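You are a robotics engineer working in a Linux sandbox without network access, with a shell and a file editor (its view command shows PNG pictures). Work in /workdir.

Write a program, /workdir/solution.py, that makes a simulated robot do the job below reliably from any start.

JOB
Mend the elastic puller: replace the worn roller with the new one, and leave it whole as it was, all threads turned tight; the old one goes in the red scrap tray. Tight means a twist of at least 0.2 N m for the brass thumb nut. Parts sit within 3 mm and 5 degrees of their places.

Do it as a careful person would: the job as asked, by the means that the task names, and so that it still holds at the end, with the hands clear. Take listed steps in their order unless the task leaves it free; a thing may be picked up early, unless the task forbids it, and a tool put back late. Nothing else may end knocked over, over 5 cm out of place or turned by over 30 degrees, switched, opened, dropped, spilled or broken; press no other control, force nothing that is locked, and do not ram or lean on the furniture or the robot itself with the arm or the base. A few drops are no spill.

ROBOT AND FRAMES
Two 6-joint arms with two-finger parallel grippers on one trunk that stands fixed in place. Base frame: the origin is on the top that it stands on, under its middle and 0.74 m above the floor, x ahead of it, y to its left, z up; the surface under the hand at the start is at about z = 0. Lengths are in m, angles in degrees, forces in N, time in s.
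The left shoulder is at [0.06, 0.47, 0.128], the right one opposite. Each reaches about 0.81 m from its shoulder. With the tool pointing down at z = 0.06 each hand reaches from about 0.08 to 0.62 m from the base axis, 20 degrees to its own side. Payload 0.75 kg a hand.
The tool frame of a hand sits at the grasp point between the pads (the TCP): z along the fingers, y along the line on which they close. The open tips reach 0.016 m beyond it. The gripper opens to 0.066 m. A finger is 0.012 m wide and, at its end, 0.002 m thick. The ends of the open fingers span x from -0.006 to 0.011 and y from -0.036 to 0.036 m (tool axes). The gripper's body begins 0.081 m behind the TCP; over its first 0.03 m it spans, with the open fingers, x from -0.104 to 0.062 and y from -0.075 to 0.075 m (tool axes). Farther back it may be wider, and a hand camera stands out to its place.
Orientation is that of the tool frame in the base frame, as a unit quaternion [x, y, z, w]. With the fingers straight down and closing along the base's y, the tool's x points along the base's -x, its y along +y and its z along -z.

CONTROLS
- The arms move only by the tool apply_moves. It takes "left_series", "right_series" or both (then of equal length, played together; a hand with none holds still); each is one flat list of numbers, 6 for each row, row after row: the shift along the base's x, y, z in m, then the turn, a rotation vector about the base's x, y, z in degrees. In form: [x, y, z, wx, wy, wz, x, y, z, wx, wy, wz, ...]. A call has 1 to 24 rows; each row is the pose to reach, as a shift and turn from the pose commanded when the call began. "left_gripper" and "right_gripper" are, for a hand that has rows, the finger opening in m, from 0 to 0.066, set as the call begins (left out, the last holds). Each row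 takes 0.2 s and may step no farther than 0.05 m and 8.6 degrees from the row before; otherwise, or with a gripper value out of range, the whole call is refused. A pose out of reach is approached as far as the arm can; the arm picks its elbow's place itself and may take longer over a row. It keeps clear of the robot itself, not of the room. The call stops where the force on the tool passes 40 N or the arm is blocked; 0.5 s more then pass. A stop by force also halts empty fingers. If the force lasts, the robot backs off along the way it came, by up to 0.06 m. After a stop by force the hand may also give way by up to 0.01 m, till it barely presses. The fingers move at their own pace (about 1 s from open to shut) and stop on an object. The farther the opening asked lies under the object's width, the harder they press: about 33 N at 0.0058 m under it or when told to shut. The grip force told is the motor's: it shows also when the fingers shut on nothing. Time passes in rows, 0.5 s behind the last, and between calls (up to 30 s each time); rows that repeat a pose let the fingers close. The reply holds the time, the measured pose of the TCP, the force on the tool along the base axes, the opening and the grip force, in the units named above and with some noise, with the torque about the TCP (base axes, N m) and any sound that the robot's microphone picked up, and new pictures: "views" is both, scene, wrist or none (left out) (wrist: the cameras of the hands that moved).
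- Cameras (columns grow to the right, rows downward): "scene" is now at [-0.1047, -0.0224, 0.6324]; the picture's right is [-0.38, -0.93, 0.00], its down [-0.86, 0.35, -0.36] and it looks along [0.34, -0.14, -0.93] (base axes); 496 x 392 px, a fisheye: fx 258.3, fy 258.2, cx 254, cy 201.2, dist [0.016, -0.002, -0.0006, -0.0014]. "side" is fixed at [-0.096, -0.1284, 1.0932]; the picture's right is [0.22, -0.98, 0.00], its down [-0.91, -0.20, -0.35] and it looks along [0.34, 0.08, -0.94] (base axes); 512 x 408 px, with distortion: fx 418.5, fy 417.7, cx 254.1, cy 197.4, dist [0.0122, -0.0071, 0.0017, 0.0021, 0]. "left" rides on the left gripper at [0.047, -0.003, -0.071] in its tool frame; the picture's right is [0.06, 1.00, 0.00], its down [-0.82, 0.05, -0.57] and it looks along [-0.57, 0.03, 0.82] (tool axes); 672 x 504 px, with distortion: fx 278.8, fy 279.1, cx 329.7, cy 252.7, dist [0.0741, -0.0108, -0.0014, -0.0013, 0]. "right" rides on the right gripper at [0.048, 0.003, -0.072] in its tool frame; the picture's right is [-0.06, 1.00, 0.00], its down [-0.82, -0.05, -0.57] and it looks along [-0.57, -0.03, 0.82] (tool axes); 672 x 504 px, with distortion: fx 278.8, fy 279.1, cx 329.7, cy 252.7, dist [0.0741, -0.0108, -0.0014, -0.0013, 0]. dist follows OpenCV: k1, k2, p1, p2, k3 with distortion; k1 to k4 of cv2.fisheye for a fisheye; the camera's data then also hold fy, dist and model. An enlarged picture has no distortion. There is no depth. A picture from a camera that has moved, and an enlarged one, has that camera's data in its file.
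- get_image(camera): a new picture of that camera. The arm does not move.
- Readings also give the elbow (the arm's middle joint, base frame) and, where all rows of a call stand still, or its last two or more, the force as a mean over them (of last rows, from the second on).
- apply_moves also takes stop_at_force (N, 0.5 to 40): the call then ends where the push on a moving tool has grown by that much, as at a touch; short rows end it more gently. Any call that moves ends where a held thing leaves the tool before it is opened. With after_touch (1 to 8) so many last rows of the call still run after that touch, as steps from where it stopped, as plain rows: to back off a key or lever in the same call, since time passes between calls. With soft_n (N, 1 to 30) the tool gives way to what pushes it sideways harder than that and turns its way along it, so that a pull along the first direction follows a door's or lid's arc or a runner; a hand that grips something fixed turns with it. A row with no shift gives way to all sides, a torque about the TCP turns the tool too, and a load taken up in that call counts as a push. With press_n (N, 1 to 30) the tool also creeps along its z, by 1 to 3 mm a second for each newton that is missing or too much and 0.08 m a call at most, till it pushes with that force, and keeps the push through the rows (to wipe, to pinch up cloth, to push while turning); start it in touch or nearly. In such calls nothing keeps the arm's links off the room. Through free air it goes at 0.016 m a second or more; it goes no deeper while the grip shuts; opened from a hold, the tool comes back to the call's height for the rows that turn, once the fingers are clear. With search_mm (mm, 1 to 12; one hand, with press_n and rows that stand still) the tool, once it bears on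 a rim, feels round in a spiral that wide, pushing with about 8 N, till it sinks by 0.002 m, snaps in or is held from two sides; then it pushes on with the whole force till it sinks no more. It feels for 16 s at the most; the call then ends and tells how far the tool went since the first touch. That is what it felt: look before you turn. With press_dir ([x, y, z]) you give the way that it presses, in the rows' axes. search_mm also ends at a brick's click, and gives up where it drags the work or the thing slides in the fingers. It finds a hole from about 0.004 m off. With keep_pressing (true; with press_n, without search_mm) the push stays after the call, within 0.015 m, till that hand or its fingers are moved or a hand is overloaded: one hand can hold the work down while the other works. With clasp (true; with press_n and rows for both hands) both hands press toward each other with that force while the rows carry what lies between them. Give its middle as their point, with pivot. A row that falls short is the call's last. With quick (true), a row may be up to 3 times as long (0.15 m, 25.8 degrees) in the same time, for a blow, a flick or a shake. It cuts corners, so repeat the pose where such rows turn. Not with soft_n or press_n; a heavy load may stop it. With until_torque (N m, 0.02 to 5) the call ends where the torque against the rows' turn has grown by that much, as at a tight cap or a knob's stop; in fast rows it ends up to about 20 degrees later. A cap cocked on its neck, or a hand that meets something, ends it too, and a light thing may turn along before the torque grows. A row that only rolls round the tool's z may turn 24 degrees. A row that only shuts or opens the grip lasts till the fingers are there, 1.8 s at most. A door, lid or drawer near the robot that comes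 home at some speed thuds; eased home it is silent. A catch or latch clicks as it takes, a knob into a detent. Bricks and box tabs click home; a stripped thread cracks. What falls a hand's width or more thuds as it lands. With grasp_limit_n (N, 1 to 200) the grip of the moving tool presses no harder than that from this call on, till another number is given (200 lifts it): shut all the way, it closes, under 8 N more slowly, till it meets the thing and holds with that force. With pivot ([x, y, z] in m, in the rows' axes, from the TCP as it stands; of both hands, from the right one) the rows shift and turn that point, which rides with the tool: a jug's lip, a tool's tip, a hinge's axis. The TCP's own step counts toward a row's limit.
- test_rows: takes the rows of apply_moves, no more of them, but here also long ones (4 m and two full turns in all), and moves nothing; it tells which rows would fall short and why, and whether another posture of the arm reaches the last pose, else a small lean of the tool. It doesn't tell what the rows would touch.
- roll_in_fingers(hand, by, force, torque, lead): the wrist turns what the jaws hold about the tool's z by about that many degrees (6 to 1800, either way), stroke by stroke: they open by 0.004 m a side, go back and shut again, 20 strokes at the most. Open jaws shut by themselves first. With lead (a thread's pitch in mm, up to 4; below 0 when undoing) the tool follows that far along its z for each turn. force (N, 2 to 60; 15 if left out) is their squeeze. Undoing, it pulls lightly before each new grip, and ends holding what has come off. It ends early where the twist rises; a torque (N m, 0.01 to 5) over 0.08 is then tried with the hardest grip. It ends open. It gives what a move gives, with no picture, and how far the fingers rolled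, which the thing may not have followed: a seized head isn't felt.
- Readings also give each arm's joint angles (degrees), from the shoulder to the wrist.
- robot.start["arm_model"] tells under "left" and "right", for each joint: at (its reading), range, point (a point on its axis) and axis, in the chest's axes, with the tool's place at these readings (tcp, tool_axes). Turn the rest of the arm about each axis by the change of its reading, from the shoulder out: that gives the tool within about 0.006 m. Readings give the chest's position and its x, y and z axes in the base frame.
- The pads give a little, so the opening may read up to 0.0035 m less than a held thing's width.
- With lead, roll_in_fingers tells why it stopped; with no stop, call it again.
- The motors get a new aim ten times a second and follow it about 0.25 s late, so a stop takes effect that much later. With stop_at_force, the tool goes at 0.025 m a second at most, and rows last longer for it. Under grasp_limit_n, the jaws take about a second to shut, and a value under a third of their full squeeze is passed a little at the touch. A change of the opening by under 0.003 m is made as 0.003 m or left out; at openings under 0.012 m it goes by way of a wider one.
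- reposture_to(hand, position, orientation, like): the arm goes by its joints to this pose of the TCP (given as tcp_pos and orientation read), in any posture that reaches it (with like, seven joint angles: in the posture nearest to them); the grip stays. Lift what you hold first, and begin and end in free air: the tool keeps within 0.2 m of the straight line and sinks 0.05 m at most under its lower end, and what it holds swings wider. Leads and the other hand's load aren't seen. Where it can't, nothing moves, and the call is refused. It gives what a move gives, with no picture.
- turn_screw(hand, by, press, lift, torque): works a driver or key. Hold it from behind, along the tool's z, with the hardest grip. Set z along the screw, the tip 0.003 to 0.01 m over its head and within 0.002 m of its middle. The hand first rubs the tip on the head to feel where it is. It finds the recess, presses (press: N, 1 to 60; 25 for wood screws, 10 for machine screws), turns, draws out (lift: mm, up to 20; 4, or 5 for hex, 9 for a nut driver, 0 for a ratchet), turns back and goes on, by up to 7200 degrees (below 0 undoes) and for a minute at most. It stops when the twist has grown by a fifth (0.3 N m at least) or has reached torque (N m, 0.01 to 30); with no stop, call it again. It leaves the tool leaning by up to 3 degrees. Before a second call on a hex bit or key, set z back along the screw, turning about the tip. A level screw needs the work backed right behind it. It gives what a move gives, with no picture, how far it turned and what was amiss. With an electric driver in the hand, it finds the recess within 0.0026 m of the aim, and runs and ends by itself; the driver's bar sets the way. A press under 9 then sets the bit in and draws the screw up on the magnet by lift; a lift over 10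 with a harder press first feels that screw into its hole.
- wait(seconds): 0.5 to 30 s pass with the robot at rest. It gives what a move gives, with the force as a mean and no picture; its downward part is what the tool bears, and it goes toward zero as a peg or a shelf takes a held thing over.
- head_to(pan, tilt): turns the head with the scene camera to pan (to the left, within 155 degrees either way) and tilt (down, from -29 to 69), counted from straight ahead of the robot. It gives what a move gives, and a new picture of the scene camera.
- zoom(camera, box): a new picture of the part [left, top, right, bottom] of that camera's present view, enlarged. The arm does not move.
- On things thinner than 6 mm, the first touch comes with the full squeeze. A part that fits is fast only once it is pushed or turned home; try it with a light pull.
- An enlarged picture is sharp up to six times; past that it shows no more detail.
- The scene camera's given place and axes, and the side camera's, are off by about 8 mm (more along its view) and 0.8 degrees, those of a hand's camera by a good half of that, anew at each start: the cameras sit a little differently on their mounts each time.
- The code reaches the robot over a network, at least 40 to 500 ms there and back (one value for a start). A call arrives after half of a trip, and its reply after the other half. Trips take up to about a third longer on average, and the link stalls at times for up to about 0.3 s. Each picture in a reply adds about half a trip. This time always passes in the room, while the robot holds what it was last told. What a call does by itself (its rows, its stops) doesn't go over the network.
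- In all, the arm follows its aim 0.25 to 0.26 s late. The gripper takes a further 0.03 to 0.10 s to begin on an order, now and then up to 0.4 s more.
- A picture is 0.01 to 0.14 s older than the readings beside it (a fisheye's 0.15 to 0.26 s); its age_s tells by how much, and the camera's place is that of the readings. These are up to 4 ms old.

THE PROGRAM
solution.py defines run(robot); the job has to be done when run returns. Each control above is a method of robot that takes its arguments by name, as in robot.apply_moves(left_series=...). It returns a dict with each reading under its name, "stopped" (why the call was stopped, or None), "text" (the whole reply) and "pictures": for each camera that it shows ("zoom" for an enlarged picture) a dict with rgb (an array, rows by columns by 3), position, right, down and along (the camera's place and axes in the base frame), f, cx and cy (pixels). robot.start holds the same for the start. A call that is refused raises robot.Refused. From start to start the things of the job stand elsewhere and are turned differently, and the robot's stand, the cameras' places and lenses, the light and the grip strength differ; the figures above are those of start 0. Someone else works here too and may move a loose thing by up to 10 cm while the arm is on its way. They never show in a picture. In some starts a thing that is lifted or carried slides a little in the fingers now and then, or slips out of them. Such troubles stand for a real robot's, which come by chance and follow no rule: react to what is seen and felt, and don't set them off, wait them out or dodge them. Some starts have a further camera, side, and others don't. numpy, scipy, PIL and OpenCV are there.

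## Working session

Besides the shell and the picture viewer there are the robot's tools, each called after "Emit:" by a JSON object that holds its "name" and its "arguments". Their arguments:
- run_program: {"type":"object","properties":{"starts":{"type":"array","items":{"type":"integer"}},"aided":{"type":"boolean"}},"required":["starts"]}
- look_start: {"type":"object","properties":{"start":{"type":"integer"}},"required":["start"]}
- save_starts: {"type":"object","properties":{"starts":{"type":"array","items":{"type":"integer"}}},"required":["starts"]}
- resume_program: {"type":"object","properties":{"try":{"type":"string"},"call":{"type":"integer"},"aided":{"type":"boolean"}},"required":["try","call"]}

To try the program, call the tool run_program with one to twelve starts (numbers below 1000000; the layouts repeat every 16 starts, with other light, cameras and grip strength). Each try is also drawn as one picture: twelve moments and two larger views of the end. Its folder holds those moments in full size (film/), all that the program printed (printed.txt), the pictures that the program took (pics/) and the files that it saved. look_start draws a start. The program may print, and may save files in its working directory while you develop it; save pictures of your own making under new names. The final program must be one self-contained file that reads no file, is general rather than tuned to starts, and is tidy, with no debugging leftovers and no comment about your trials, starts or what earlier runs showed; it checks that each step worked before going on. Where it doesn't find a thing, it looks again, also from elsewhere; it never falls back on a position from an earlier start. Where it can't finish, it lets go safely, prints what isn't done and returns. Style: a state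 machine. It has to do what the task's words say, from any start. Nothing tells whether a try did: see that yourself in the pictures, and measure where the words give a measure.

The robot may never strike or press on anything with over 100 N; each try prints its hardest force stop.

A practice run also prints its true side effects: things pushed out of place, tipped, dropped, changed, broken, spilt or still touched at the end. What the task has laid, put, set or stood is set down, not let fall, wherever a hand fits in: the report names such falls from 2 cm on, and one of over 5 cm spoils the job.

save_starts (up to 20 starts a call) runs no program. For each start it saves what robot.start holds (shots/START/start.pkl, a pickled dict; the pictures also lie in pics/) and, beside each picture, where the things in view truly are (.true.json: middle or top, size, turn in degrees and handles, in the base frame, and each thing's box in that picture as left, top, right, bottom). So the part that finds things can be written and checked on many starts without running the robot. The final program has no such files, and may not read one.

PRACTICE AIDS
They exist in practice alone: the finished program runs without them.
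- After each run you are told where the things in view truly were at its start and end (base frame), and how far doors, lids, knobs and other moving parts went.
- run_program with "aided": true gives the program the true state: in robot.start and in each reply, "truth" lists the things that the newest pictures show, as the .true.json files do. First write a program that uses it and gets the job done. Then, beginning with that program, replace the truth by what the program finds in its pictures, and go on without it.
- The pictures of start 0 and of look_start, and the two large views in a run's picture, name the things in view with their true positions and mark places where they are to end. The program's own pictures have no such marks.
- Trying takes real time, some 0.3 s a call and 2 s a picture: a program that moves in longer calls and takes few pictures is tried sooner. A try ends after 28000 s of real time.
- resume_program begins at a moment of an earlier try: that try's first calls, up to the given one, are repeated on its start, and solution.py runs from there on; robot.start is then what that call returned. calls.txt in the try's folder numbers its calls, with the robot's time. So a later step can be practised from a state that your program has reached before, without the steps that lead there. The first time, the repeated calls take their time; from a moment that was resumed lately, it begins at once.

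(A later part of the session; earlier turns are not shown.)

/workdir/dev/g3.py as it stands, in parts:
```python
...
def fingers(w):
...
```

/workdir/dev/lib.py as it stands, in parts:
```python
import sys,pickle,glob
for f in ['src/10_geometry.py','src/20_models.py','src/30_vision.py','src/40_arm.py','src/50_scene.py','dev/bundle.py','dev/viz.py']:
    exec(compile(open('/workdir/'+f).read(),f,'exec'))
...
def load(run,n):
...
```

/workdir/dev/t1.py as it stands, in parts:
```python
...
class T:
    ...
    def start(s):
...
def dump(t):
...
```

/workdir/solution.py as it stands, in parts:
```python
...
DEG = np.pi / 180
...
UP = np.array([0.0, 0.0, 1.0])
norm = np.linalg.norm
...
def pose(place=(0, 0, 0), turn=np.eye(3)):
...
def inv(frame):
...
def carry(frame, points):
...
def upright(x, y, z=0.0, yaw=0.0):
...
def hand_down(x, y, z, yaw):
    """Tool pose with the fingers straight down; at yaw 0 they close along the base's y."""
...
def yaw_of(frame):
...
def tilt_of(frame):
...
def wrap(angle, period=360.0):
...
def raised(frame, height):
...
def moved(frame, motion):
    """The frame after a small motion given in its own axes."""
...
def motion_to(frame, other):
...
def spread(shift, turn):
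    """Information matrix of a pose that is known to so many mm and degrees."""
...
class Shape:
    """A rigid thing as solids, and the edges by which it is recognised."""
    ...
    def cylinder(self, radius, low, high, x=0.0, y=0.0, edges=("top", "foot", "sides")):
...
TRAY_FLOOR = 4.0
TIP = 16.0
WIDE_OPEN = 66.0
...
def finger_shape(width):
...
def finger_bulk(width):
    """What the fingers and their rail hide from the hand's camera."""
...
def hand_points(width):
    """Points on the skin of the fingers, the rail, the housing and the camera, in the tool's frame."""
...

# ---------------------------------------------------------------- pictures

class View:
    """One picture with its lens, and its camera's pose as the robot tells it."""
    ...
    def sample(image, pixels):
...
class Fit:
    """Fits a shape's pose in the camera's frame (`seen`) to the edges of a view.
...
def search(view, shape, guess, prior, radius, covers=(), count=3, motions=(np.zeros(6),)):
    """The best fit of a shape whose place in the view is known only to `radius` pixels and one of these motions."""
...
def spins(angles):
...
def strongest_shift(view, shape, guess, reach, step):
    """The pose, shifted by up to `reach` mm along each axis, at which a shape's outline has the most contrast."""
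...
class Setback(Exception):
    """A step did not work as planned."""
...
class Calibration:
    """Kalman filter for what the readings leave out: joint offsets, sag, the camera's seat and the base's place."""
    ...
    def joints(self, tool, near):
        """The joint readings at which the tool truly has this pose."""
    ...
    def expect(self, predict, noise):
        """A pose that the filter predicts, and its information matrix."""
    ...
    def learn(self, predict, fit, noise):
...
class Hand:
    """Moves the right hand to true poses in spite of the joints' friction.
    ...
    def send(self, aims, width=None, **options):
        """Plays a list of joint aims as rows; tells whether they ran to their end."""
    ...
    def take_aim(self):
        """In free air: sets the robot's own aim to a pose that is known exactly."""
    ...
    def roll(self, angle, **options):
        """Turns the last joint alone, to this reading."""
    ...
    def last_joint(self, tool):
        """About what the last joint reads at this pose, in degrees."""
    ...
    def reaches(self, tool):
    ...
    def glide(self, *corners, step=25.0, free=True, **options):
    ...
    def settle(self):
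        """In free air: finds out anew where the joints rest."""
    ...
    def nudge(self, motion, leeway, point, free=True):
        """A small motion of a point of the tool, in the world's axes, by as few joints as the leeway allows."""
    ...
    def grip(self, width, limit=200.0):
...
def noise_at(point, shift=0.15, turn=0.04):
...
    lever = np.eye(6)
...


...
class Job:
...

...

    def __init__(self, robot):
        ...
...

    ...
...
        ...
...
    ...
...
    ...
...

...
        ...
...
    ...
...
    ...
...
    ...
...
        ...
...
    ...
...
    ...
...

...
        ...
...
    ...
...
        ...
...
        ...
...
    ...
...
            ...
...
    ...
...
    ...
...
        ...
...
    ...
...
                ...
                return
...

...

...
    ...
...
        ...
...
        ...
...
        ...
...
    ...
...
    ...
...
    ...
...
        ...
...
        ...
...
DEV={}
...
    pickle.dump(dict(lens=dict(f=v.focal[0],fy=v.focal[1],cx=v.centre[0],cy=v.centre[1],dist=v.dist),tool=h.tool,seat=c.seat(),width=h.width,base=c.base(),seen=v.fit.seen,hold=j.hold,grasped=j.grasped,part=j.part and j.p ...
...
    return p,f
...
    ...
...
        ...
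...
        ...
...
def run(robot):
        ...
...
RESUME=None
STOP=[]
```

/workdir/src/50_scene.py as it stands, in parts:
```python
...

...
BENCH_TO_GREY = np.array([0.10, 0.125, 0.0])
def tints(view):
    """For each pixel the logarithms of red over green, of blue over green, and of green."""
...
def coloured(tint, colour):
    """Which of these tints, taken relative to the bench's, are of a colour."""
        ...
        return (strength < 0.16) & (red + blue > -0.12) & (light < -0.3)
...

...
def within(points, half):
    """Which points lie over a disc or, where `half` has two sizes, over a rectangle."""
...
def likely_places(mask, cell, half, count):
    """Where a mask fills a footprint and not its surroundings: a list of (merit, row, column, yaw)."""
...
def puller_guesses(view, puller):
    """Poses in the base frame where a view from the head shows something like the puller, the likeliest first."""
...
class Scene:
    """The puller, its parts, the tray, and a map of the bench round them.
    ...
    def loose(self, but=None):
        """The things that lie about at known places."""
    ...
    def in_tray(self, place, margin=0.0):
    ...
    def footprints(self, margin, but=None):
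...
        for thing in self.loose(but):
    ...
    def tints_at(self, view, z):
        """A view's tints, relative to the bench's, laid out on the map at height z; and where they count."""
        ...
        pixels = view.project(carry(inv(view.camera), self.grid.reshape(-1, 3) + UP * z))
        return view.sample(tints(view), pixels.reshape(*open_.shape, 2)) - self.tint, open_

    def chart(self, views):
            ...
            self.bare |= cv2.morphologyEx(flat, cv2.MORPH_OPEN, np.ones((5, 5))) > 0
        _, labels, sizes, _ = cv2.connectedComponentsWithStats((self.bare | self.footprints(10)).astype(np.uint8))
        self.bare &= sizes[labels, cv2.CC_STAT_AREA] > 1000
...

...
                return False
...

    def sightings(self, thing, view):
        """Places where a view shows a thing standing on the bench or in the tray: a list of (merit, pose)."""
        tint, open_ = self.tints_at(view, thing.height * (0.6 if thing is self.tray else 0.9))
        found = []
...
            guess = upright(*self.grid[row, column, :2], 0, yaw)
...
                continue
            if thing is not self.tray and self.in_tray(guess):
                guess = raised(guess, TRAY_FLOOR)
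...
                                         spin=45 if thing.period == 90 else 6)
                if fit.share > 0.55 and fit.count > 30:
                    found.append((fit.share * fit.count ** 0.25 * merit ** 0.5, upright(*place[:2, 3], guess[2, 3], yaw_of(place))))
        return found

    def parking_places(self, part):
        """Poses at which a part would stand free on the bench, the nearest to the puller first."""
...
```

View /tmp/m.png

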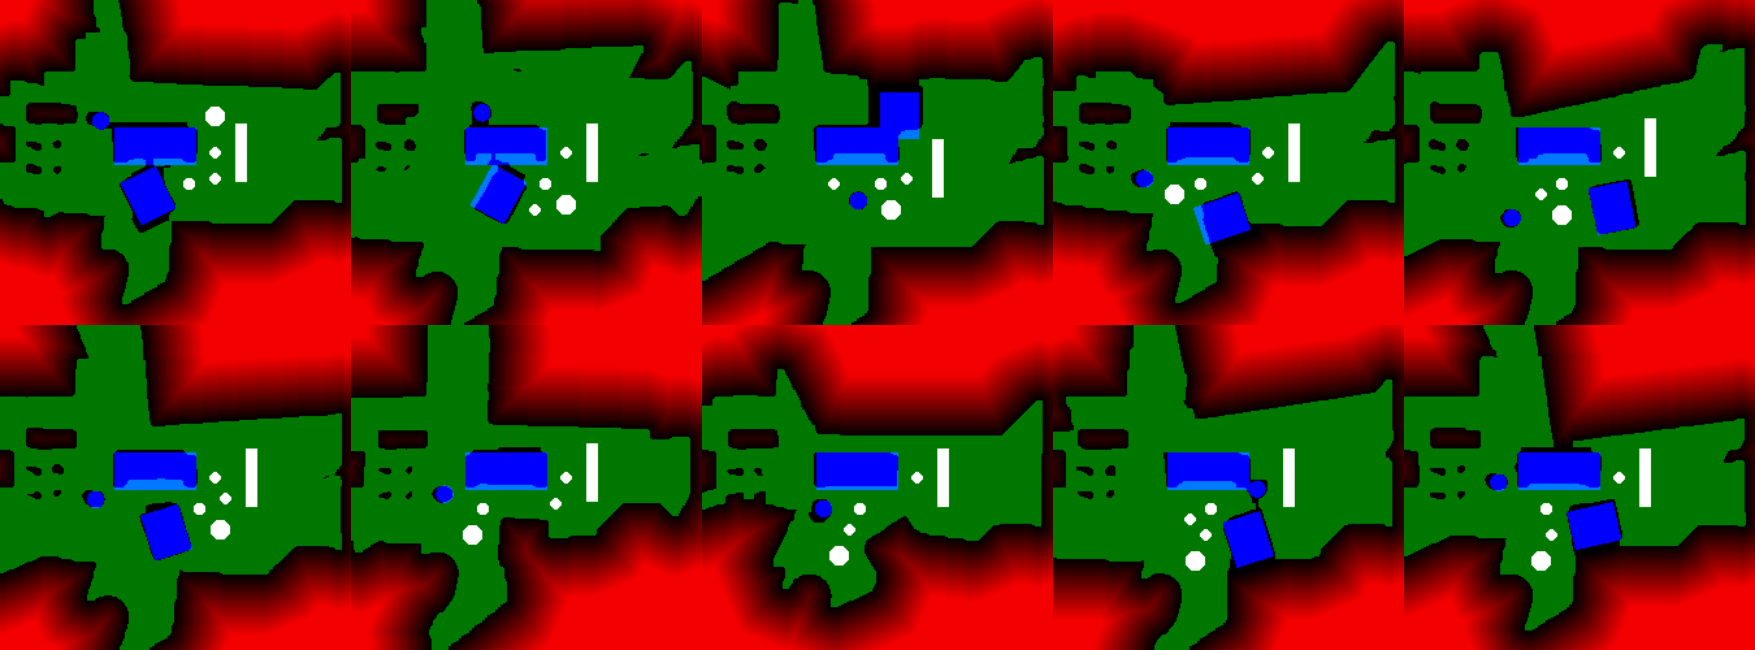

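```bash
cd /workdir
python3 - <<'EOF'
s=open('src/50_scene.py').read()
old=s[s.index('    def sightings(self'):s.index('    def parking_places')]
new='''    def stands_free(self, thing, place):
        """Whether a thing could be at this place: in no other thing, and with bench or known things round it."""
        for other in self.loose(thing):
            if other is not self.tray and within(carry(inv(other.pose), place[:3, 3]), other.half + 4):
                return False
        local = carry(inv(place), self.grid)
        rim = within(local, thing.half + 24) & ~within(local, thing.half + 12)
        return (self.bare | self.footprints(6, thing))[rim].mean() > 0.4

    def sightings(self, thing, view):
        """Places where a view shows a thing standing on the bench or in the tray: a list of (merit, pose)."""
        tint, open_ = self.tints_at(view, thing.height * (0.6 if thing is self.tray else 0.9))
        found = []
        for merit, row, column, yaw in likely_places(coloured(tint, thing.colour) & open_, self.CELL, thing.half, 4):
            guess = upright(*self.grid[row, column, :2], 0, yaw)
            if merit < 0.25 or not self.stands_free(thing, guess):
                continue
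            if thing is not self.tray and self.in_tray(guess):
                guess = raised(guess, TRAY_FLOOR)
            for turn in (0, 90) if thing is self.tray else (0,):
                place, fit = self.locate(thing, view, guess @ upright(0, 0, 0, turn), (8, 8, 0.7), 10,
                                         spin=45 if thing.period == 90 else 6)
                if fit.share > 0.55 and fit.count > 30:
                    found.append((fit.share * fit.count ** 0.25 * merit ** 0.5, upright(*place[:2, 3], guess[2, 3], yaw_of(place))))
        return found

'''
s=s.replace(old,new)
s=s.replace('''    hue, leeway, least = HUES[colour]
    return (np.abs(wrap(np.arctan2(blue, red) / DEG - hue)) < leeway) & (strength > least)''','''    hue, leeway, least, lightest = HUES[colour]
    return (np.abs(wrap(np.arctan2(blue, red) / DEG - hue)) < leeway) & (strength > least) & (light < lightest)''')
s=s.replace('''HUES = {"red": (5, 24, 0.35), "orange": (-45, 18, 0.4), "brown": (-35, 25, 0.2), "yellow": (-82, 18, 0.4),
        "blue": (140, 35, 0.3)}''','''HUES = {"red": (5, 24, 0.35, 9), "orange": (-45, 18, 0.45, 9), "brown": (-35, 25, 0.2, -0.3),
        "yellow": (-82, 18, 0.4, 9), "blue": (140, 35, 0.3, 9)}''')
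s=s.replace('''        return view.sample(tints(view), pixels.reshape(*open_.shape, 2)) - self.tint, open_''','''        return view.sample(tints(view), pixels.reshape(*open_.shape, 2)) - self.tint, open_''')
s=s.replace('''        count, labels, sizes, _ = cv2''','''        _, labels, sizes, _ = cv2''')
s=s.replace("taken = within(self.grid - [-9, 0, 0], np.array([43, 94]) + margin)","taken = within(self.grid + [9, 0, 0], np.array([43, 94]) + margin)")
open('src/50_scene.py','w').write(s)
EOF
cat > src/60_job.py <<'EOF'
# ---------------------------------------------------------------- the job

def noise_at(point, shift=0.15, turn=0.04):
    """Scatter of the world's pose as the camera sees it, from a hand that is at this point."""
    lever = np.eye(6)
    lever[:3, 3:] = np.cross(np.eye(3), point)
    return lever @ np.linalg.inv(spread(shift, turn)) @ lever.T


def at_height(frame, z):
    return raised(frame, z - frame[2, 3])


class Job:
    """A state machine: each state does one step, checks it, and returns the next state."""

    CRUISE = 182.0
    CALIBRATION_POSES = [(0, 0, 205, 60), (0, -60, 190, 100), (0, 40, 190, 0), (0, 0, 185, -50), (0, 0, 180, 180)]
    STATIONS = [(150, -190, 0), (220, -80, 0), (320, -130, 0), (410, -220, 0), (330, -330, 90), (200, -260, 90), (260, -90, 90)]
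    STROKE = 150.0

    def __init__(self, robot):
        self.robot, self.hand, self.scene = robot, Hand(robot), Scene()
        self.wheel, *self.nuts, self.bridge, self.flange, self.worn, self.new = self.scene.parts
        self.part, self.hold, self.grasped = None, None, None
        self.fast = {self.wheel, *self.nuts}
        self.setbacks = 0
        self.state = self.find_puller

    def run(self):
        while self.state:
            self.step()

    def step(self):
        try:
            self.state = self.state()
        except Setback as setback:
            print(f"{self.state.__name__}: {setback}")
            self.setbacks += 1
            self.state = None

    # ------------------------------------------------------------ looking

    def look(self, radius=0, motions=spins([0])):
        """Takes a picture from the hand and refines the calibration on the puller, if that is in view."""
        hand, calibration = self.hand, self.hand.calibration
        view = hand.look()
        tool = inv(calibration.seat())
        view.covers = [(finger_bulk(hand.width), tool, 1.5)]
        covers = view.covers + ([] if self.hold is None else [(self.part.shape, tool @ self.hold, 2.0)])

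        def world(errors):
            return inv(calibration.tool(hand.joints, errors) @ calibration.seat(errors))

        noise, puller = noise_at(hand.tool[:3, 3]), self.scene.puller()
        guess, prior = calibration.expect(world, noise)
        view.fit = search(view, puller, guess, prior, radius, covers, 4, motions) if radius else Fit(view, puller, guess, prior, covers)
        if view.fit.share > 0.6 and view.fit.count > 80:
            calibration.learn(world, view.fit, noise)
        view.camera = hand.tool @ calibration.seat()
        return view

    def look_at_fingers(self):
        """Finds how the camera sits on the hand."""
        hand, calibration = self.hand, self.hand.calibration
        view, shape, noise = hand.look(), finger_shape(hand.width), np.linalg.inv(spread(0.1, 0.1))

        def tool(errors):
            return inv(calibration.seat(errors))

        guess, prior = calibration.expect(tool, noise)
        fit = Fit(view, shape, guess, prior, (), (5, 3, 2, 1.5), strongest_shift(view, shape, guess, 18, 1.5))
        if fit.share > 0.85:
            calibration.learn(tool, fit, noise)
        return fit.share > 0.85

    def look_at_held(self):
        """Measures how the part sits in the fingers."""
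        view, part = self.look(), self.part
        seat = self.hand.calibration.seat()
        guess = inv(seat) @ self.grasped
        fit = search(view, part.shape, guess, spread((1.5, 1.5, 0.5), (0.5, 0.5, 3)), 8, view.covers)
        if fit.share < 0.55:
            raise Setback(f"the {part.name} is not in the fingers as it was")
        self.hold = seat @ fit.seen
        return fit

    # ------------------------------------------------------------ planning and moving

    def room(self, tool, part):
        """How clear of everything else the open hand is at this pose and on its way up from it."""
        if not self.hand.reaches(tool):
            return -99.0
        points = carry(tool, hand_points(self.opening(part)))
        return self.scene.clearance(np.vstack([points + UP * rise for rise in (0, 8, 20, 40, 70, 110)]), part)

    def roomiest(self, tools, part):
        """Of these tool poses, the number of the one with the most room and the least turning; None if none has room."""
        rooms = np.array([self.room(tool, part) for tool in tools])
        turns = np.array([abs(self.hand.last_joint(tool) - 30) for tool in tools])
        best = np.argmax(np.minimum(rooms, 12) - 0.02 * turns)
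        return best if rooms[best] > 3.5 else None

    @staticmethod
    def opening(part):
        return part.width + 12

    @staticmethod
    def grasps(part, place):
        yaws = yaw_of(place) + np.array([-90, 90]) if part.period == 180 else range(-180, 180, 15)
        return [moved(hand_down(*place[:2, 3], place[2, 3] + part.grasp[1], yaw), [-part.grasp[0], 0, 0, 0, 0, 0]) for yaw in yaws]

    def plan_grasp(self, part, place):
        tools = self.grasps(part, place)
        best = self.roomiest(tools, part)
        if best is None:
            raise Setback(f"there is no room to grip the {part.name}")
        return tools[best]

    def plan_placing(self, place, period):
        """The pose for the held part at a place, turned so that the hand has room; None if it has none."""
        places = [place @ upright(0, 0, 0, yaw) for yaw in range(0, 360, period or 15)]
        best = self.roomiest([place @ inv(self.hold) for place in places], self.part)
        return None if best is None else places[best]

    def travel(self, goal, height=CRUISE):
        """Goes up, across and down. Near the mast the hand does not turn."""
        mast, corners = self.hand.calibration.base()[:2, 3], []
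        for end in (self.hand.tool, goal):
            top = at_height(end, max(height, end[2, 3]))
            out = top[:2, 3] - mast
            corners.append([top, pose((*(mast + out * max(1, 200 / norm(out))), top[2, 3]), top[:3, :3])])
        self.hand.glide(*corners[0], *corners[1][::-1], goal, step=35)

    def slide(self, goal, leg=8.0):
        """Moves along a pin or towards a surface in short legs; stops where it is held up, and tells whether it arrived."""
        hand = self.hand
        begin, end = hand.tool[2, 3], goal[2, 3]
        count = int(np.ceil(abs(end - begin) / leg))
        for z in np.linspace(begin, end, count + 1)[1:]:
            hand.glide(at_height(goal, z), step=4, free=False)
            if abs(hand.tool[2, 3] - z) > 3.5:
                return False
        return True

    def close_on(self, part, place):
        """Shuts the fingers and checks by their opening that the part is between them."""
        hand = self.hand
        hand.grip(0)
        if not -4.5 < hand.width - part.width < 1.5:
            raise Setback(f"the fingers missed the {part.name}")
        self.hold = inv(hand.tool) @ place
        self.hold[1, 3] = 0
        self.grasped = self.hold

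    def let_go(self):
        self.hand.grip(self.opening(self.part))
        self.hold = None

    # ------------------------------------------------------------ states

    def find_puller(self):
        hand, scene = self.hand, self.scene
        guesses = puller_guesses(View(self.robot.start["pictures"]["scene"]), scene.puller())
        if not guesses:
            raise Setback("the puller was not found")
        hand.calibration.told_base = inv(guesses[0])
        hand.take_aim()
        hand.settle()
        self.travel(hand_down(-30, -20, 240, 0), 310)
        self.look_at_fingers()
        self.look(70, spins(range(-15, 16, 3)))
        for place in self.CALIBRATION_POSES:
            hand.glide(hand_down(*place))
            view = self.look(20)
        self.look_at_fingers()
        if view.fit.share < 0.62:
            raise Setback("the puller was not recognised from close by")
        base = hand.calibration.base()
        scene.robot = Shape().cylinder(55, 0, 700, *base[:2, 3]).cylinder(95, 0, 220, *carry(base, hand.chain.points[1])[:2])
        return self.survey

    def survey(self):
        """Looks over the bench from high up, maps it and finds what lies about."""
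        hand, scene, views = self.hand, self.scene, []
        if self.hold is None:
            hand.grip(WIDE_OPEN)
        for x, y, yaw in self.STATIONS:
            self.travel(hand.calibration.base() @ hand_down(x, y, 305, yaw), 305)
            views.append(self.look(8))
        wanted = [scene.tray] + [part for part in scene.parts[::-1] if not part.fitted]
        for thing in wanted:
            thing.pose = None
        scene.chart(views)
        for thing in wanted:
            sightings = [sighting for view in views for sighting in scene.sightings(thing, view)]
            if not sightings:
                raise Setback(f"the {thing.name} was not found")
            thing.pose = max(sightings, key=lambda sighting: sighting[0])[1]
        scene.raise_heights()
        return self.choose

    def choose(self):
        """Picks the next step from what is known of the parts."""
        if self.worn.fitted:
            self.part = next(part for part in self.scene.parts if part.fitted)
            return self.take_off
        if not self.scene.in_tray(self.worn.pose, 15):
            self.part = self.worn
            return self.pick_up
        for self.part in (self.new, self.flange, self.bridge, *self.nuts, self.wheel):
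            if not self.part.fitted:
                return self.pick_up
        return self.finish

    def take_off(self):
        hand, part = self.hand, self.part
        grasp = self.plan_grasp(part, part.home)
        self.travel(at_height(grasp, 170))
        hand.grip(self.opening(part))
        self.look()
        if part in self.nuts:
            self.unscrew()
        else:
            hand.go(grasp, 0.7, 0.8, step=8)
            self.close_on(part, part.home)
        clear = at_height(hand.tool, part.pin_top + 10 + part.grasp[1])
        if part is self.wheel:
            self.pull_wheel()
        if not self.slide(clear):
            raise Setback(f"the {part.name} does not come off")
        part.fitted = False
        self.fast.discard(part)
        hand.glide(at_height(clear, self.CRUISE - 8))
        self.look_at_held()
        return self.set_down

    def pull_wheel(self):
        hand = self.hand
        begin = hand.tool
        for rise in range(6, 40, 3):
            hand.glide(raised(begin, rise), step=5, free=False)
            if hand.tool[2, 3] > begin[2, 3] + 6:
                return
        raise Setback("the hand wheel does not come off")

    def over_stud(self, angle, z):
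        """Turns the open hand to this angle of its last joint and centres it round the nut."""
        hand = self.hand
        hand.roll(angle)
        hand.go(hand_down(*self.part.home[:2, 3], z, yaw_of(hand.tool)), 0.5, 0.8, step=8)

    def comes_along(self):
        """Pulls lightly at the gripped nut and tells whether it is off its thread."""
        hand = self.hand
        aim, tool = hand.aim, hand.tool
        hand.send([aim + hand.calibration.joints(raised(tool, 7), hand.joints) - hand.joints] * 2)
        free = hand.tool[2, 3] > tool[2, 3] + 1.5
        if not free:
            hand.send([aim])
        return free

    def unscrew(self):
        hand, part = self.hand, self.part
        z = part.home[2, 3] + part.grasp[1]
        for stroke in range(16):
            self.over_stud(self.STROKE, z)
            self.close_on(part, raised(part.home, min(1.04 * stroke, 8)))
            hand.roll(-self.STROKE)
            z = hand.tool[2, 3]
            if self.comes_along():
                return
            self.let_go()
        raise Setback(f"the {part.name} does not come off")

    def set_down(self):
        """Sets the held part down: the worn roller in the tray, any other on a free spot of the bench."""
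        hand, scene, part = self.hand, self.scene, self.part
        places = [raised(scene.tray.pose, TRAY_FLOOR)] if part is self.worn else scene.parking_places(part)[::5]
        plans = (self.plan_placing(place, part.period if part is self.bridge else 0) for place in places[:60])
        place = next((plan for plan in plans if plan is not None), None)
        if place is None:
            raise Setback(f"there is no room to set the {part.name} down")
        self.travel(raised(place, 40) @ inv(self.hold))
        self.look_at_held()
        hand.go(raised(place, 10) @ inv(self.hold), 1.5, 1.0, 1.0, step=10)
        if not self.slide(raised(place, -1) @ inv(self.hold), 12):
            raise Setback(f"the {part.name} met something on its way down")
        self.let_go()
        hand.glide(raised(hand.tool, 42), step=10)
        seen, fit = scene.locate(part, self.look(), place, (3, 3, 0.7), 12)
        if fit.share < 0.55:
            raise Setback(f"the {part.name} is not where it was set down")
        part.pose = upright(*seen[:2, 3], place[2, 3], yaw_of(seen))
        return self.choose

    def sight(self, part, radius):
        """Finds a loose part anew from close by."""
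        seen, fit = self.scene.locate(part, self.look(), part.pose, (5, 5, 0.7), radius, spin=45 if part.period == 90 else 6)
        if fit.share < 0.6:
            raise Setback(f"the {part.name} is not where it was")
        part.pose = upright(*seen[:2, 3], part.pose[2, 3], yaw_of(seen))

    def pick_up(self):
        hand, part = self.hand, self.part
        self.travel(raised(self.plan_grasp(part, part.pose), 50))
        hand.grip(self.opening(part))
        self.sight(part, 25)
        grasp = self.plan_grasp(part, part.pose)
        above = at_height(grasp, part.pose[2, 3] + part.height + TIP + 6)
        hand.glide(at_height(grasp, hand.tool[2, 3]), above, step=10)
        before = part.pose
        self.sight(part, 10)
        grasp = pose((part.pose - before)[:3, 3]) @ grasp
        if part is self.bridge:
            grasp = part.pose @ inv(before) @ grasp
        hand.go(raised(grasp, 1), 0.7, 0.8, step=6)
        self.close_on(part, part.pose)
        hand.glide(raised(hand.tool, 25), step=8)
        part.pose = None
        self.look_at_held()
        return self.set_down if part is self.worn else self.put_on

    def line_up(self, place):
        """Brings the held part's hole just over its pin."""
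        hand, part = self.hand, self.part
        for height, leeway in ((10, 1.5), (2.5, 0.35)):
            over = at_height(place, part.pin_top + height)
            self.look_at_held()
            hand.go(over @ inv(self.hold), leeway, 2 * leeway, 0.6, self.hold[:3, 3], step=8, tries=20)

    def dip(self, depth):
        self.hand.nudge(np.r_[0, 0, -depth, 0, 0, 0], [0.15, 0.15, 1, 3 * DEG, 3 * DEG, DEG], self.hold[:3, 3], free=False)

    def underside(self):
        return (self.hand.tool @ self.hold)[2, 3]

    def put_on(self):
        hand, part = self.hand, self.part
        if part in self.nuts:
            place = part.home @ upright(0, 0, 0, self.STROKE + hand.last_joint(part.home @ inv(self.hold)))
        else:
            place = self.plan_placing(part.home, part.period)
        self.travel(at_height(place, part.pin_top + 22) @ inv(self.hold))
        self.line_up(place)
        if part in self.nuts:
            return self.screw_on
        self.dip(self.underside() - part.pin_top + 5)
        if self.underside() > part.pin_top - 2.5:
            raise Setback(f"the {part.name} did not go onto the shaft")
        if part is self.wheel:
            return self.click_on
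        self.slide(raised(place, -1.5) @ inv(self.hold))
        if self.underside() > place[2, 3] + 1.5:
            raise Setback(f"the {part.name} stuck on its way down")
        self.let_go()
        part.fitted = True
        hand.glide(at_height(hand.tool, 165), step=8)
        self.look()
        return self.choose

    def screw_on(self):
        return None

    def click_on(self):
        return None

    def finish(self):
        return None


def run(robot):
    Job(robot).run()
EOF
cat > dev/hooks.py <<'EOF'


# ======== dev hooks
import pickle,os,sys,traceback,time
np.set_printoptions(linewidth=220,precision=2,suppress=True)
class Counted:
    def __init__(s,r,n=0): s._r=r;s.n=n;s.start=r.start;s.Refused=r.Refused
    def __getattr__(s,k):
        f=getattr(s._r,k)
        def g(**a):
            s.n+=1;r=f(**a)
            ex=[l for l in r['text'].split('\n') if l.startswith(('heard','stop'))]
            if ex or r['stopped']: print('  !call',s.n,k,ex,r['stopped'])
            return r
        return g
def wrap_method(cls,name,after):
    f=getattr(cls,name)
    def g(s,*a,**k):
        r=f(s,*a,**k);after(s,r,*a,**k);return r
    g.__name__=name;setattr(cls,name,g)
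DEV={}
def F(h): return 'F%s T%.2f w%.1f'%(np.array(h.reply['right_ft_force']),h.reply['right_torque'][2],h.width)
def _look(j,v,*a,**k):
    h=j.hand;n=j.robot.n;c=h.calibration
    cv2.imwrite(f'v{n:03d}.png',v.rgb[:,:,::-1])
    pickle.dump(dict(lens=dict(f=v.focal[0],fy=v.focal[1],cx=v.centre[0],cy=v.centre[1],dist=v.dist),tool=h.tool,seat=c.seat(),width=h.width,base=c.base(),seen=v.fit.seen,hold=j.hold,grasped=j.grasped,part=j.part and j.part.name,fitted=[p.fitted for p in j.scene.parts],poses=[p.pose for p in j.scene.parts+[j.scene.tray]],tint=j.scene.tint),open(f'v{n:03d}.pkl','wb'))
    print('  look',n,'%.2f n%d'%(v.fit.share,v.fit.count),'res',(inv(v.fit.seen)@inv(c.seat())-h.tool)[:3,3],'at',h.tool[:3,3],'yaw %.0f'%yaw_of(h.tool))
wrap_method(Job,'look',_look)
wrap_method(Job,'look_at_held',lambda j,f,*a: print('  held %.2f'%f.share,j.hold[:3,3],'vs grasp',motion_to(j.grasped,j.hold)/[1,1,1,DEG,DEG,DEG],'w%.1f'%j.hand.width))
wrap_method(Job,'slide',lambda j,r,g,*a: print('  slide',r,'miss',(j.hand.tool-g)[:3,3],F(j.hand)))
wrap_method(Job,'dip',lambda j,r,d: print('  dip %.1f'%d,(j.hand.tool@j.hold)[:3,3],F(j.hand)))
wrap_method(Job,'line_up',lambda j,r,*a: print('  lined',(j.hand.tool@j.hold)[:3,3],'tilt %.1f'%tilt_of(j.hand.tool@j.hold),F(j.hand)))
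wrap_method(Job,'close_on',lambda j,r,*a: print('  grip',j.hand.tool[:3,3],F(j.hand)))
wrap_method(Job,'comes_along',lambda j,r: print('  along',r,j.hand.tool[:3,3],F(j.hand)))
wrap_method(Job,'survey',lambda j,r: print('  found',[(t.name,t.pose[:3,3].round(),round(yaw_of(t.pose))) for t in j.scene.loose()]))
wrap_method(Job,'find_puller',lambda j,r: print('  cal',j.hand.calibration.errors/Calibration.UNITS,j.hand.bias/DEG,j.hand.band/DEG))
_locate=Scene.locate
def locate(s,thing,view,guess,shift,radius,**k):
    p,f=_locate(s,thing,view,guess,shift,radius,**k)
    if np.max(shift)!=8: print('  locate',thing.name,'%.2f n%d'%(f.share,f.count),p[:3,3],'d',(p-guess)[:3,3],'yaw %.1f'%yaw_of(p))
    return p,f
Scene.locate=locate
_go=Hand.go
def go(h,goal,*a,**k):
    n=h.robot.n;r=_go(h,goal,*a,**k)
    if not r or h.robot.n-n>10: print('  go',r,h.robot.n-n,(h.tool-goal)[:3,3])
    return r
Hand.go=go
def checkpoint(j):
    r=j.robot;st=j.state;j.robot=j.hand.robot=None;j.state=st.__name__;rep=j.hand.reply;j.hand.reply=None;b=j.scene.built;j.scene.built={}
    class P(pickle.Pickler):
        def persistent_id(s,o): return o.__name__ if isinstance(o,type) and globals().get(o.__name__) is o and o.__module__==Job.__module__ else None
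        def reducer_override(s,o):
            if type(o).__module__==Job.__module__ and not isinstance(o,type) and hasattr(o,'__dict__') and not callable(o): return (object.__new__,(type(o),),o.__dict__)
            return NotImplemented
    with open(f'c{r.n:04d}.pkl','wb') as f: P(f).dump(j)
    j.robot=j.hand.robot=r;j.state=st;j.hand.reply=rep;j.scene.built=b
def restore(robot,run,n):
    class U(pickle.Unpickler):
        def persistent_load(s,k): return globals()[k]
    j=U(open(f'/workdir/runs/{run}/c{n:04d}.pkl','rb')).load()
    j.robot=j.hand.robot=Counted(robot,n);j.state=getattr(j,j.state);j.hand.reply=robot.start
    return j
def run(robot):
    out=sys.stdout;sys.stdout=open('log.txt','w',buffering=1)
    try:
        j=restore(robot,*RESUME) if RESUME else Job(Counted(robot))
        if 'patch' in globals(): patch(j)
        t=time.time()
        while j.state:
            checkpoint(j);print('==',j.robot.n,j.state.__name__,j.part and j.part.name,'t=%.0f real %.0f'%(j.hand.reply['clock'],time.time()-t))
            if j.state.__name__ in STOP: break
            j.step()
        print('== END',j.robot.n,'setbacks',j.setbacks)
    except Exception: traceback.print_exc(file=sys.stdout);print('CRASH',traceback.format_exc()[-300:],file=out)
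    finally: sys.stdout=out
EOF
cat > build.sh <<'EOF'
#!/bin/bash
# build.sh final | build.sh dev [RESUME tuple] [STOP list] [extra file]
cd /workdir
if [ "$1" = final ]; then cat src/*.py > solution.py
else (cat src/*.py dev/hooks.py; echo "RESUME=${2:-None}"; echo "STOP=${3:-[]}"; [ -n "$4" ] && cat $4) > solution.py; fi
python3 -m py_compile solution.py && rm -rf __pycache__
EOF
chmod +x build.sh; ./build.sh dev
```

```text
(no output)
```

Emit:
{"name": "run_program", "arguments": {"starts": [0,3]}}

```text
start 0: the program ran to its end; ended at 822 s after 454 calls; force stops 0; side effects: ep nut1 is still touched; picture: runs/016_start0/film.png
truly, at the start (base frame, m): new roller middle [0.282, 0.016, 0.013], turned 30.0 degrees; side flange middle [0.295, -0.11, 0.098], turned -90.0 degrees; bearing bridge middle [0.295, -0.11, 0.111], turned -90.0 degrees; brass thumb nut middle [0.295, -0.056, 0.125], turned -90.0 degrees; brass thumb nut middle [0.295, -0.164, 0.125], turned -90.0 degrees; hand wheel middle [0.295, -0.11, 0.128], turned -90.0 degrees; worn roller middle [0.295, -0.11, 0.079], turned -90.0 degrees; red scrap tray top [0.156, -0.19, 0.004], turned 148.0 degrees; cartridge heater middle [0.308, 0.425, 0.03], turned -90.0 degrees; cartridge heater middle [0.272, 0.425, 0.03], turned -90.0 degrees; cartridge heater middle [0.236, 0.425, 0.03], turned -90.0 degrees; cup die leaflet middle [0.554, 0.285, 0.133], turned -90.0 degrees; elastic puller leaflet middle [0.519, -0.174, 0.133], turned -96.0 degrees; scrap tray middle [0.156, -0.19, 0.015], turned 148.0 degrees; ceramic spacer middle [0.285, 0.16, 0.014], turned -90.0 degrees; ceramic spacer middle [0.23, 0.16, 0.014], turned -90.0 degrees
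truly, at the end (base frame, m): new roller middle [0.295, -0.11, 0.079], turned 0.0 degrees; side flange middle [0.295, -0.11, 0.098], turned -90.0 degrees; bearing bridge middle [0.295, -0.11, 0.111], turned -90.0 degrees; brass thumb nut middle [0.14, -0.066, 0.009], turned -42.0 degrees; brass thumb nut middle [0.296, -0.164, 0.136], turned 143.0 degrees; hand wheel middle [0.188, -0.091, 0.009], turned 15.0 degrees; worn roller middle [0.156, -0.188, 0.017], turned -92.0 degrees; red scrap tray top [0.156, -0.19, 0.004], turned 148.0 degrees; scrap tray middle [0.156, -0.19, 0.015], turned 148.0 degrees; elastic puller leaflet middle [0.519, -0.174, 0.133], turned -96.0 degrees; cartridge heater middle [0.308, 0.425, 0.03], turned -90.0 degrees; cartridge heater middle [0.272, 0.425, 0.03], turned -90.0 degrees; steel thumb nut middle [0.285, 0.1, 0.012], turned -90.0 degrees; cartridge heater middle [0.236, 0.425, 0.03], turned -90.0 degrees; steel thumb nut middle [0.23, 0.1, 0.012], turned -90.0 degrees; cup die leaflet middle [0.554, 0.285, 0.133], turned -90.0 degrees

start 3: the program ran to its end; ended at 520 s after 293 calls; force stops 0; side effects: ep worn is still touched; picture: runs/016_start3/film.png
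truly, at the start (base frame, m): new roller middle [0.25, -0.121, 0.013], turned -29.0 degrees; side flange middle [0.345, -0.11, 0.098], turned -90.0 degrees; bearing bridge middle [0.345, -0.11, 0.111], turned -90.0 degrees; brass thumb nut middle [0.345, -0.056, 0.125], turned -90.0 degrees; brass thumb nut middle [0.345, -0.164, 0.125], turned -90.0 degrees; hand wheel middle [0.345, -0.11, 0.128], turned -90.0 degrees; red scrap tray top [0.378, -0.305, 0.004], turned 67.0 degrees; cartridge heater middle [0.358, 0.425, 0.03], turned -90.0 degrees; cartridge heater middle [0.322, 0.425, 0.03], turned -90.0 degrees; cartridge heater middle [0.286, 0.425, 0.03], turned -90.0 degrees; scrap tray middle [0.378, -0.305, 0.015], turned 67.0 degrees; cup die leaflet middle [0.604, 0.285, 0.133], turned -90.0 degrees; elastic puller leaflet middle [0.605, -0.264, 0.133], turned -90.0 degrees; ceramic spacer middle [0.335, 0.16, 0.014], turned -90.0 degrees; ceramic spacer middle [0.28, 0.16, 0.014], turned -90.0 degrees; insulating plate middle [0.41, 0.125, 0.011], turned -90.0 degrees
truly, at the end (base frame, m): new roller middle [0.25, -0.121, 0.013], turned -29.0 degrees; side flange middle [0.213, -0.248, 0.006], turned -105.0 degrees; bearing bridge middle [0.189, -0.115, 0.005], turned -90.0 degrees; brass thumb nut middle [0.274, -0.236, 0.009], turned 32.0 degrees; brass thumb nut middle [0.248, -0.056, 0.009], turned -4.0 degrees; hand wheel middle [0.25, -0.188, 0.009], turned -1.0 degrees; worn roller middle [0.345, -0.11, 0.083], turned -90.0 degrees; red scrap tray top [0.378, -0.305, 0.004], turned 67.0 degrees; scrap tray middle [0.378, -0.305, 0.015], turned 67.0 degrees; steel thumb nut middle [0.335, 0.1, 0.012], turned -90.0 degrees; steel thumb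 nut middle [0.28, 0.1, 0.012], turned -90.0 degrees; cartridge heater middle [0.358, 0.425, 0.03], turned -90.0 degrees; insulating plate middle [0.41, 0.125, 0.011], turned -90.0 degrees; cartridge heater middle [0.322, 0.425, 0.03], turned -90.0 degrees; cartridge heater middle [0.286, 0.425, 0.03], turned -90.0 degrees; ceramic spacer middle [0.335, 0.16, 0.014], turned -90.0 degrees
```

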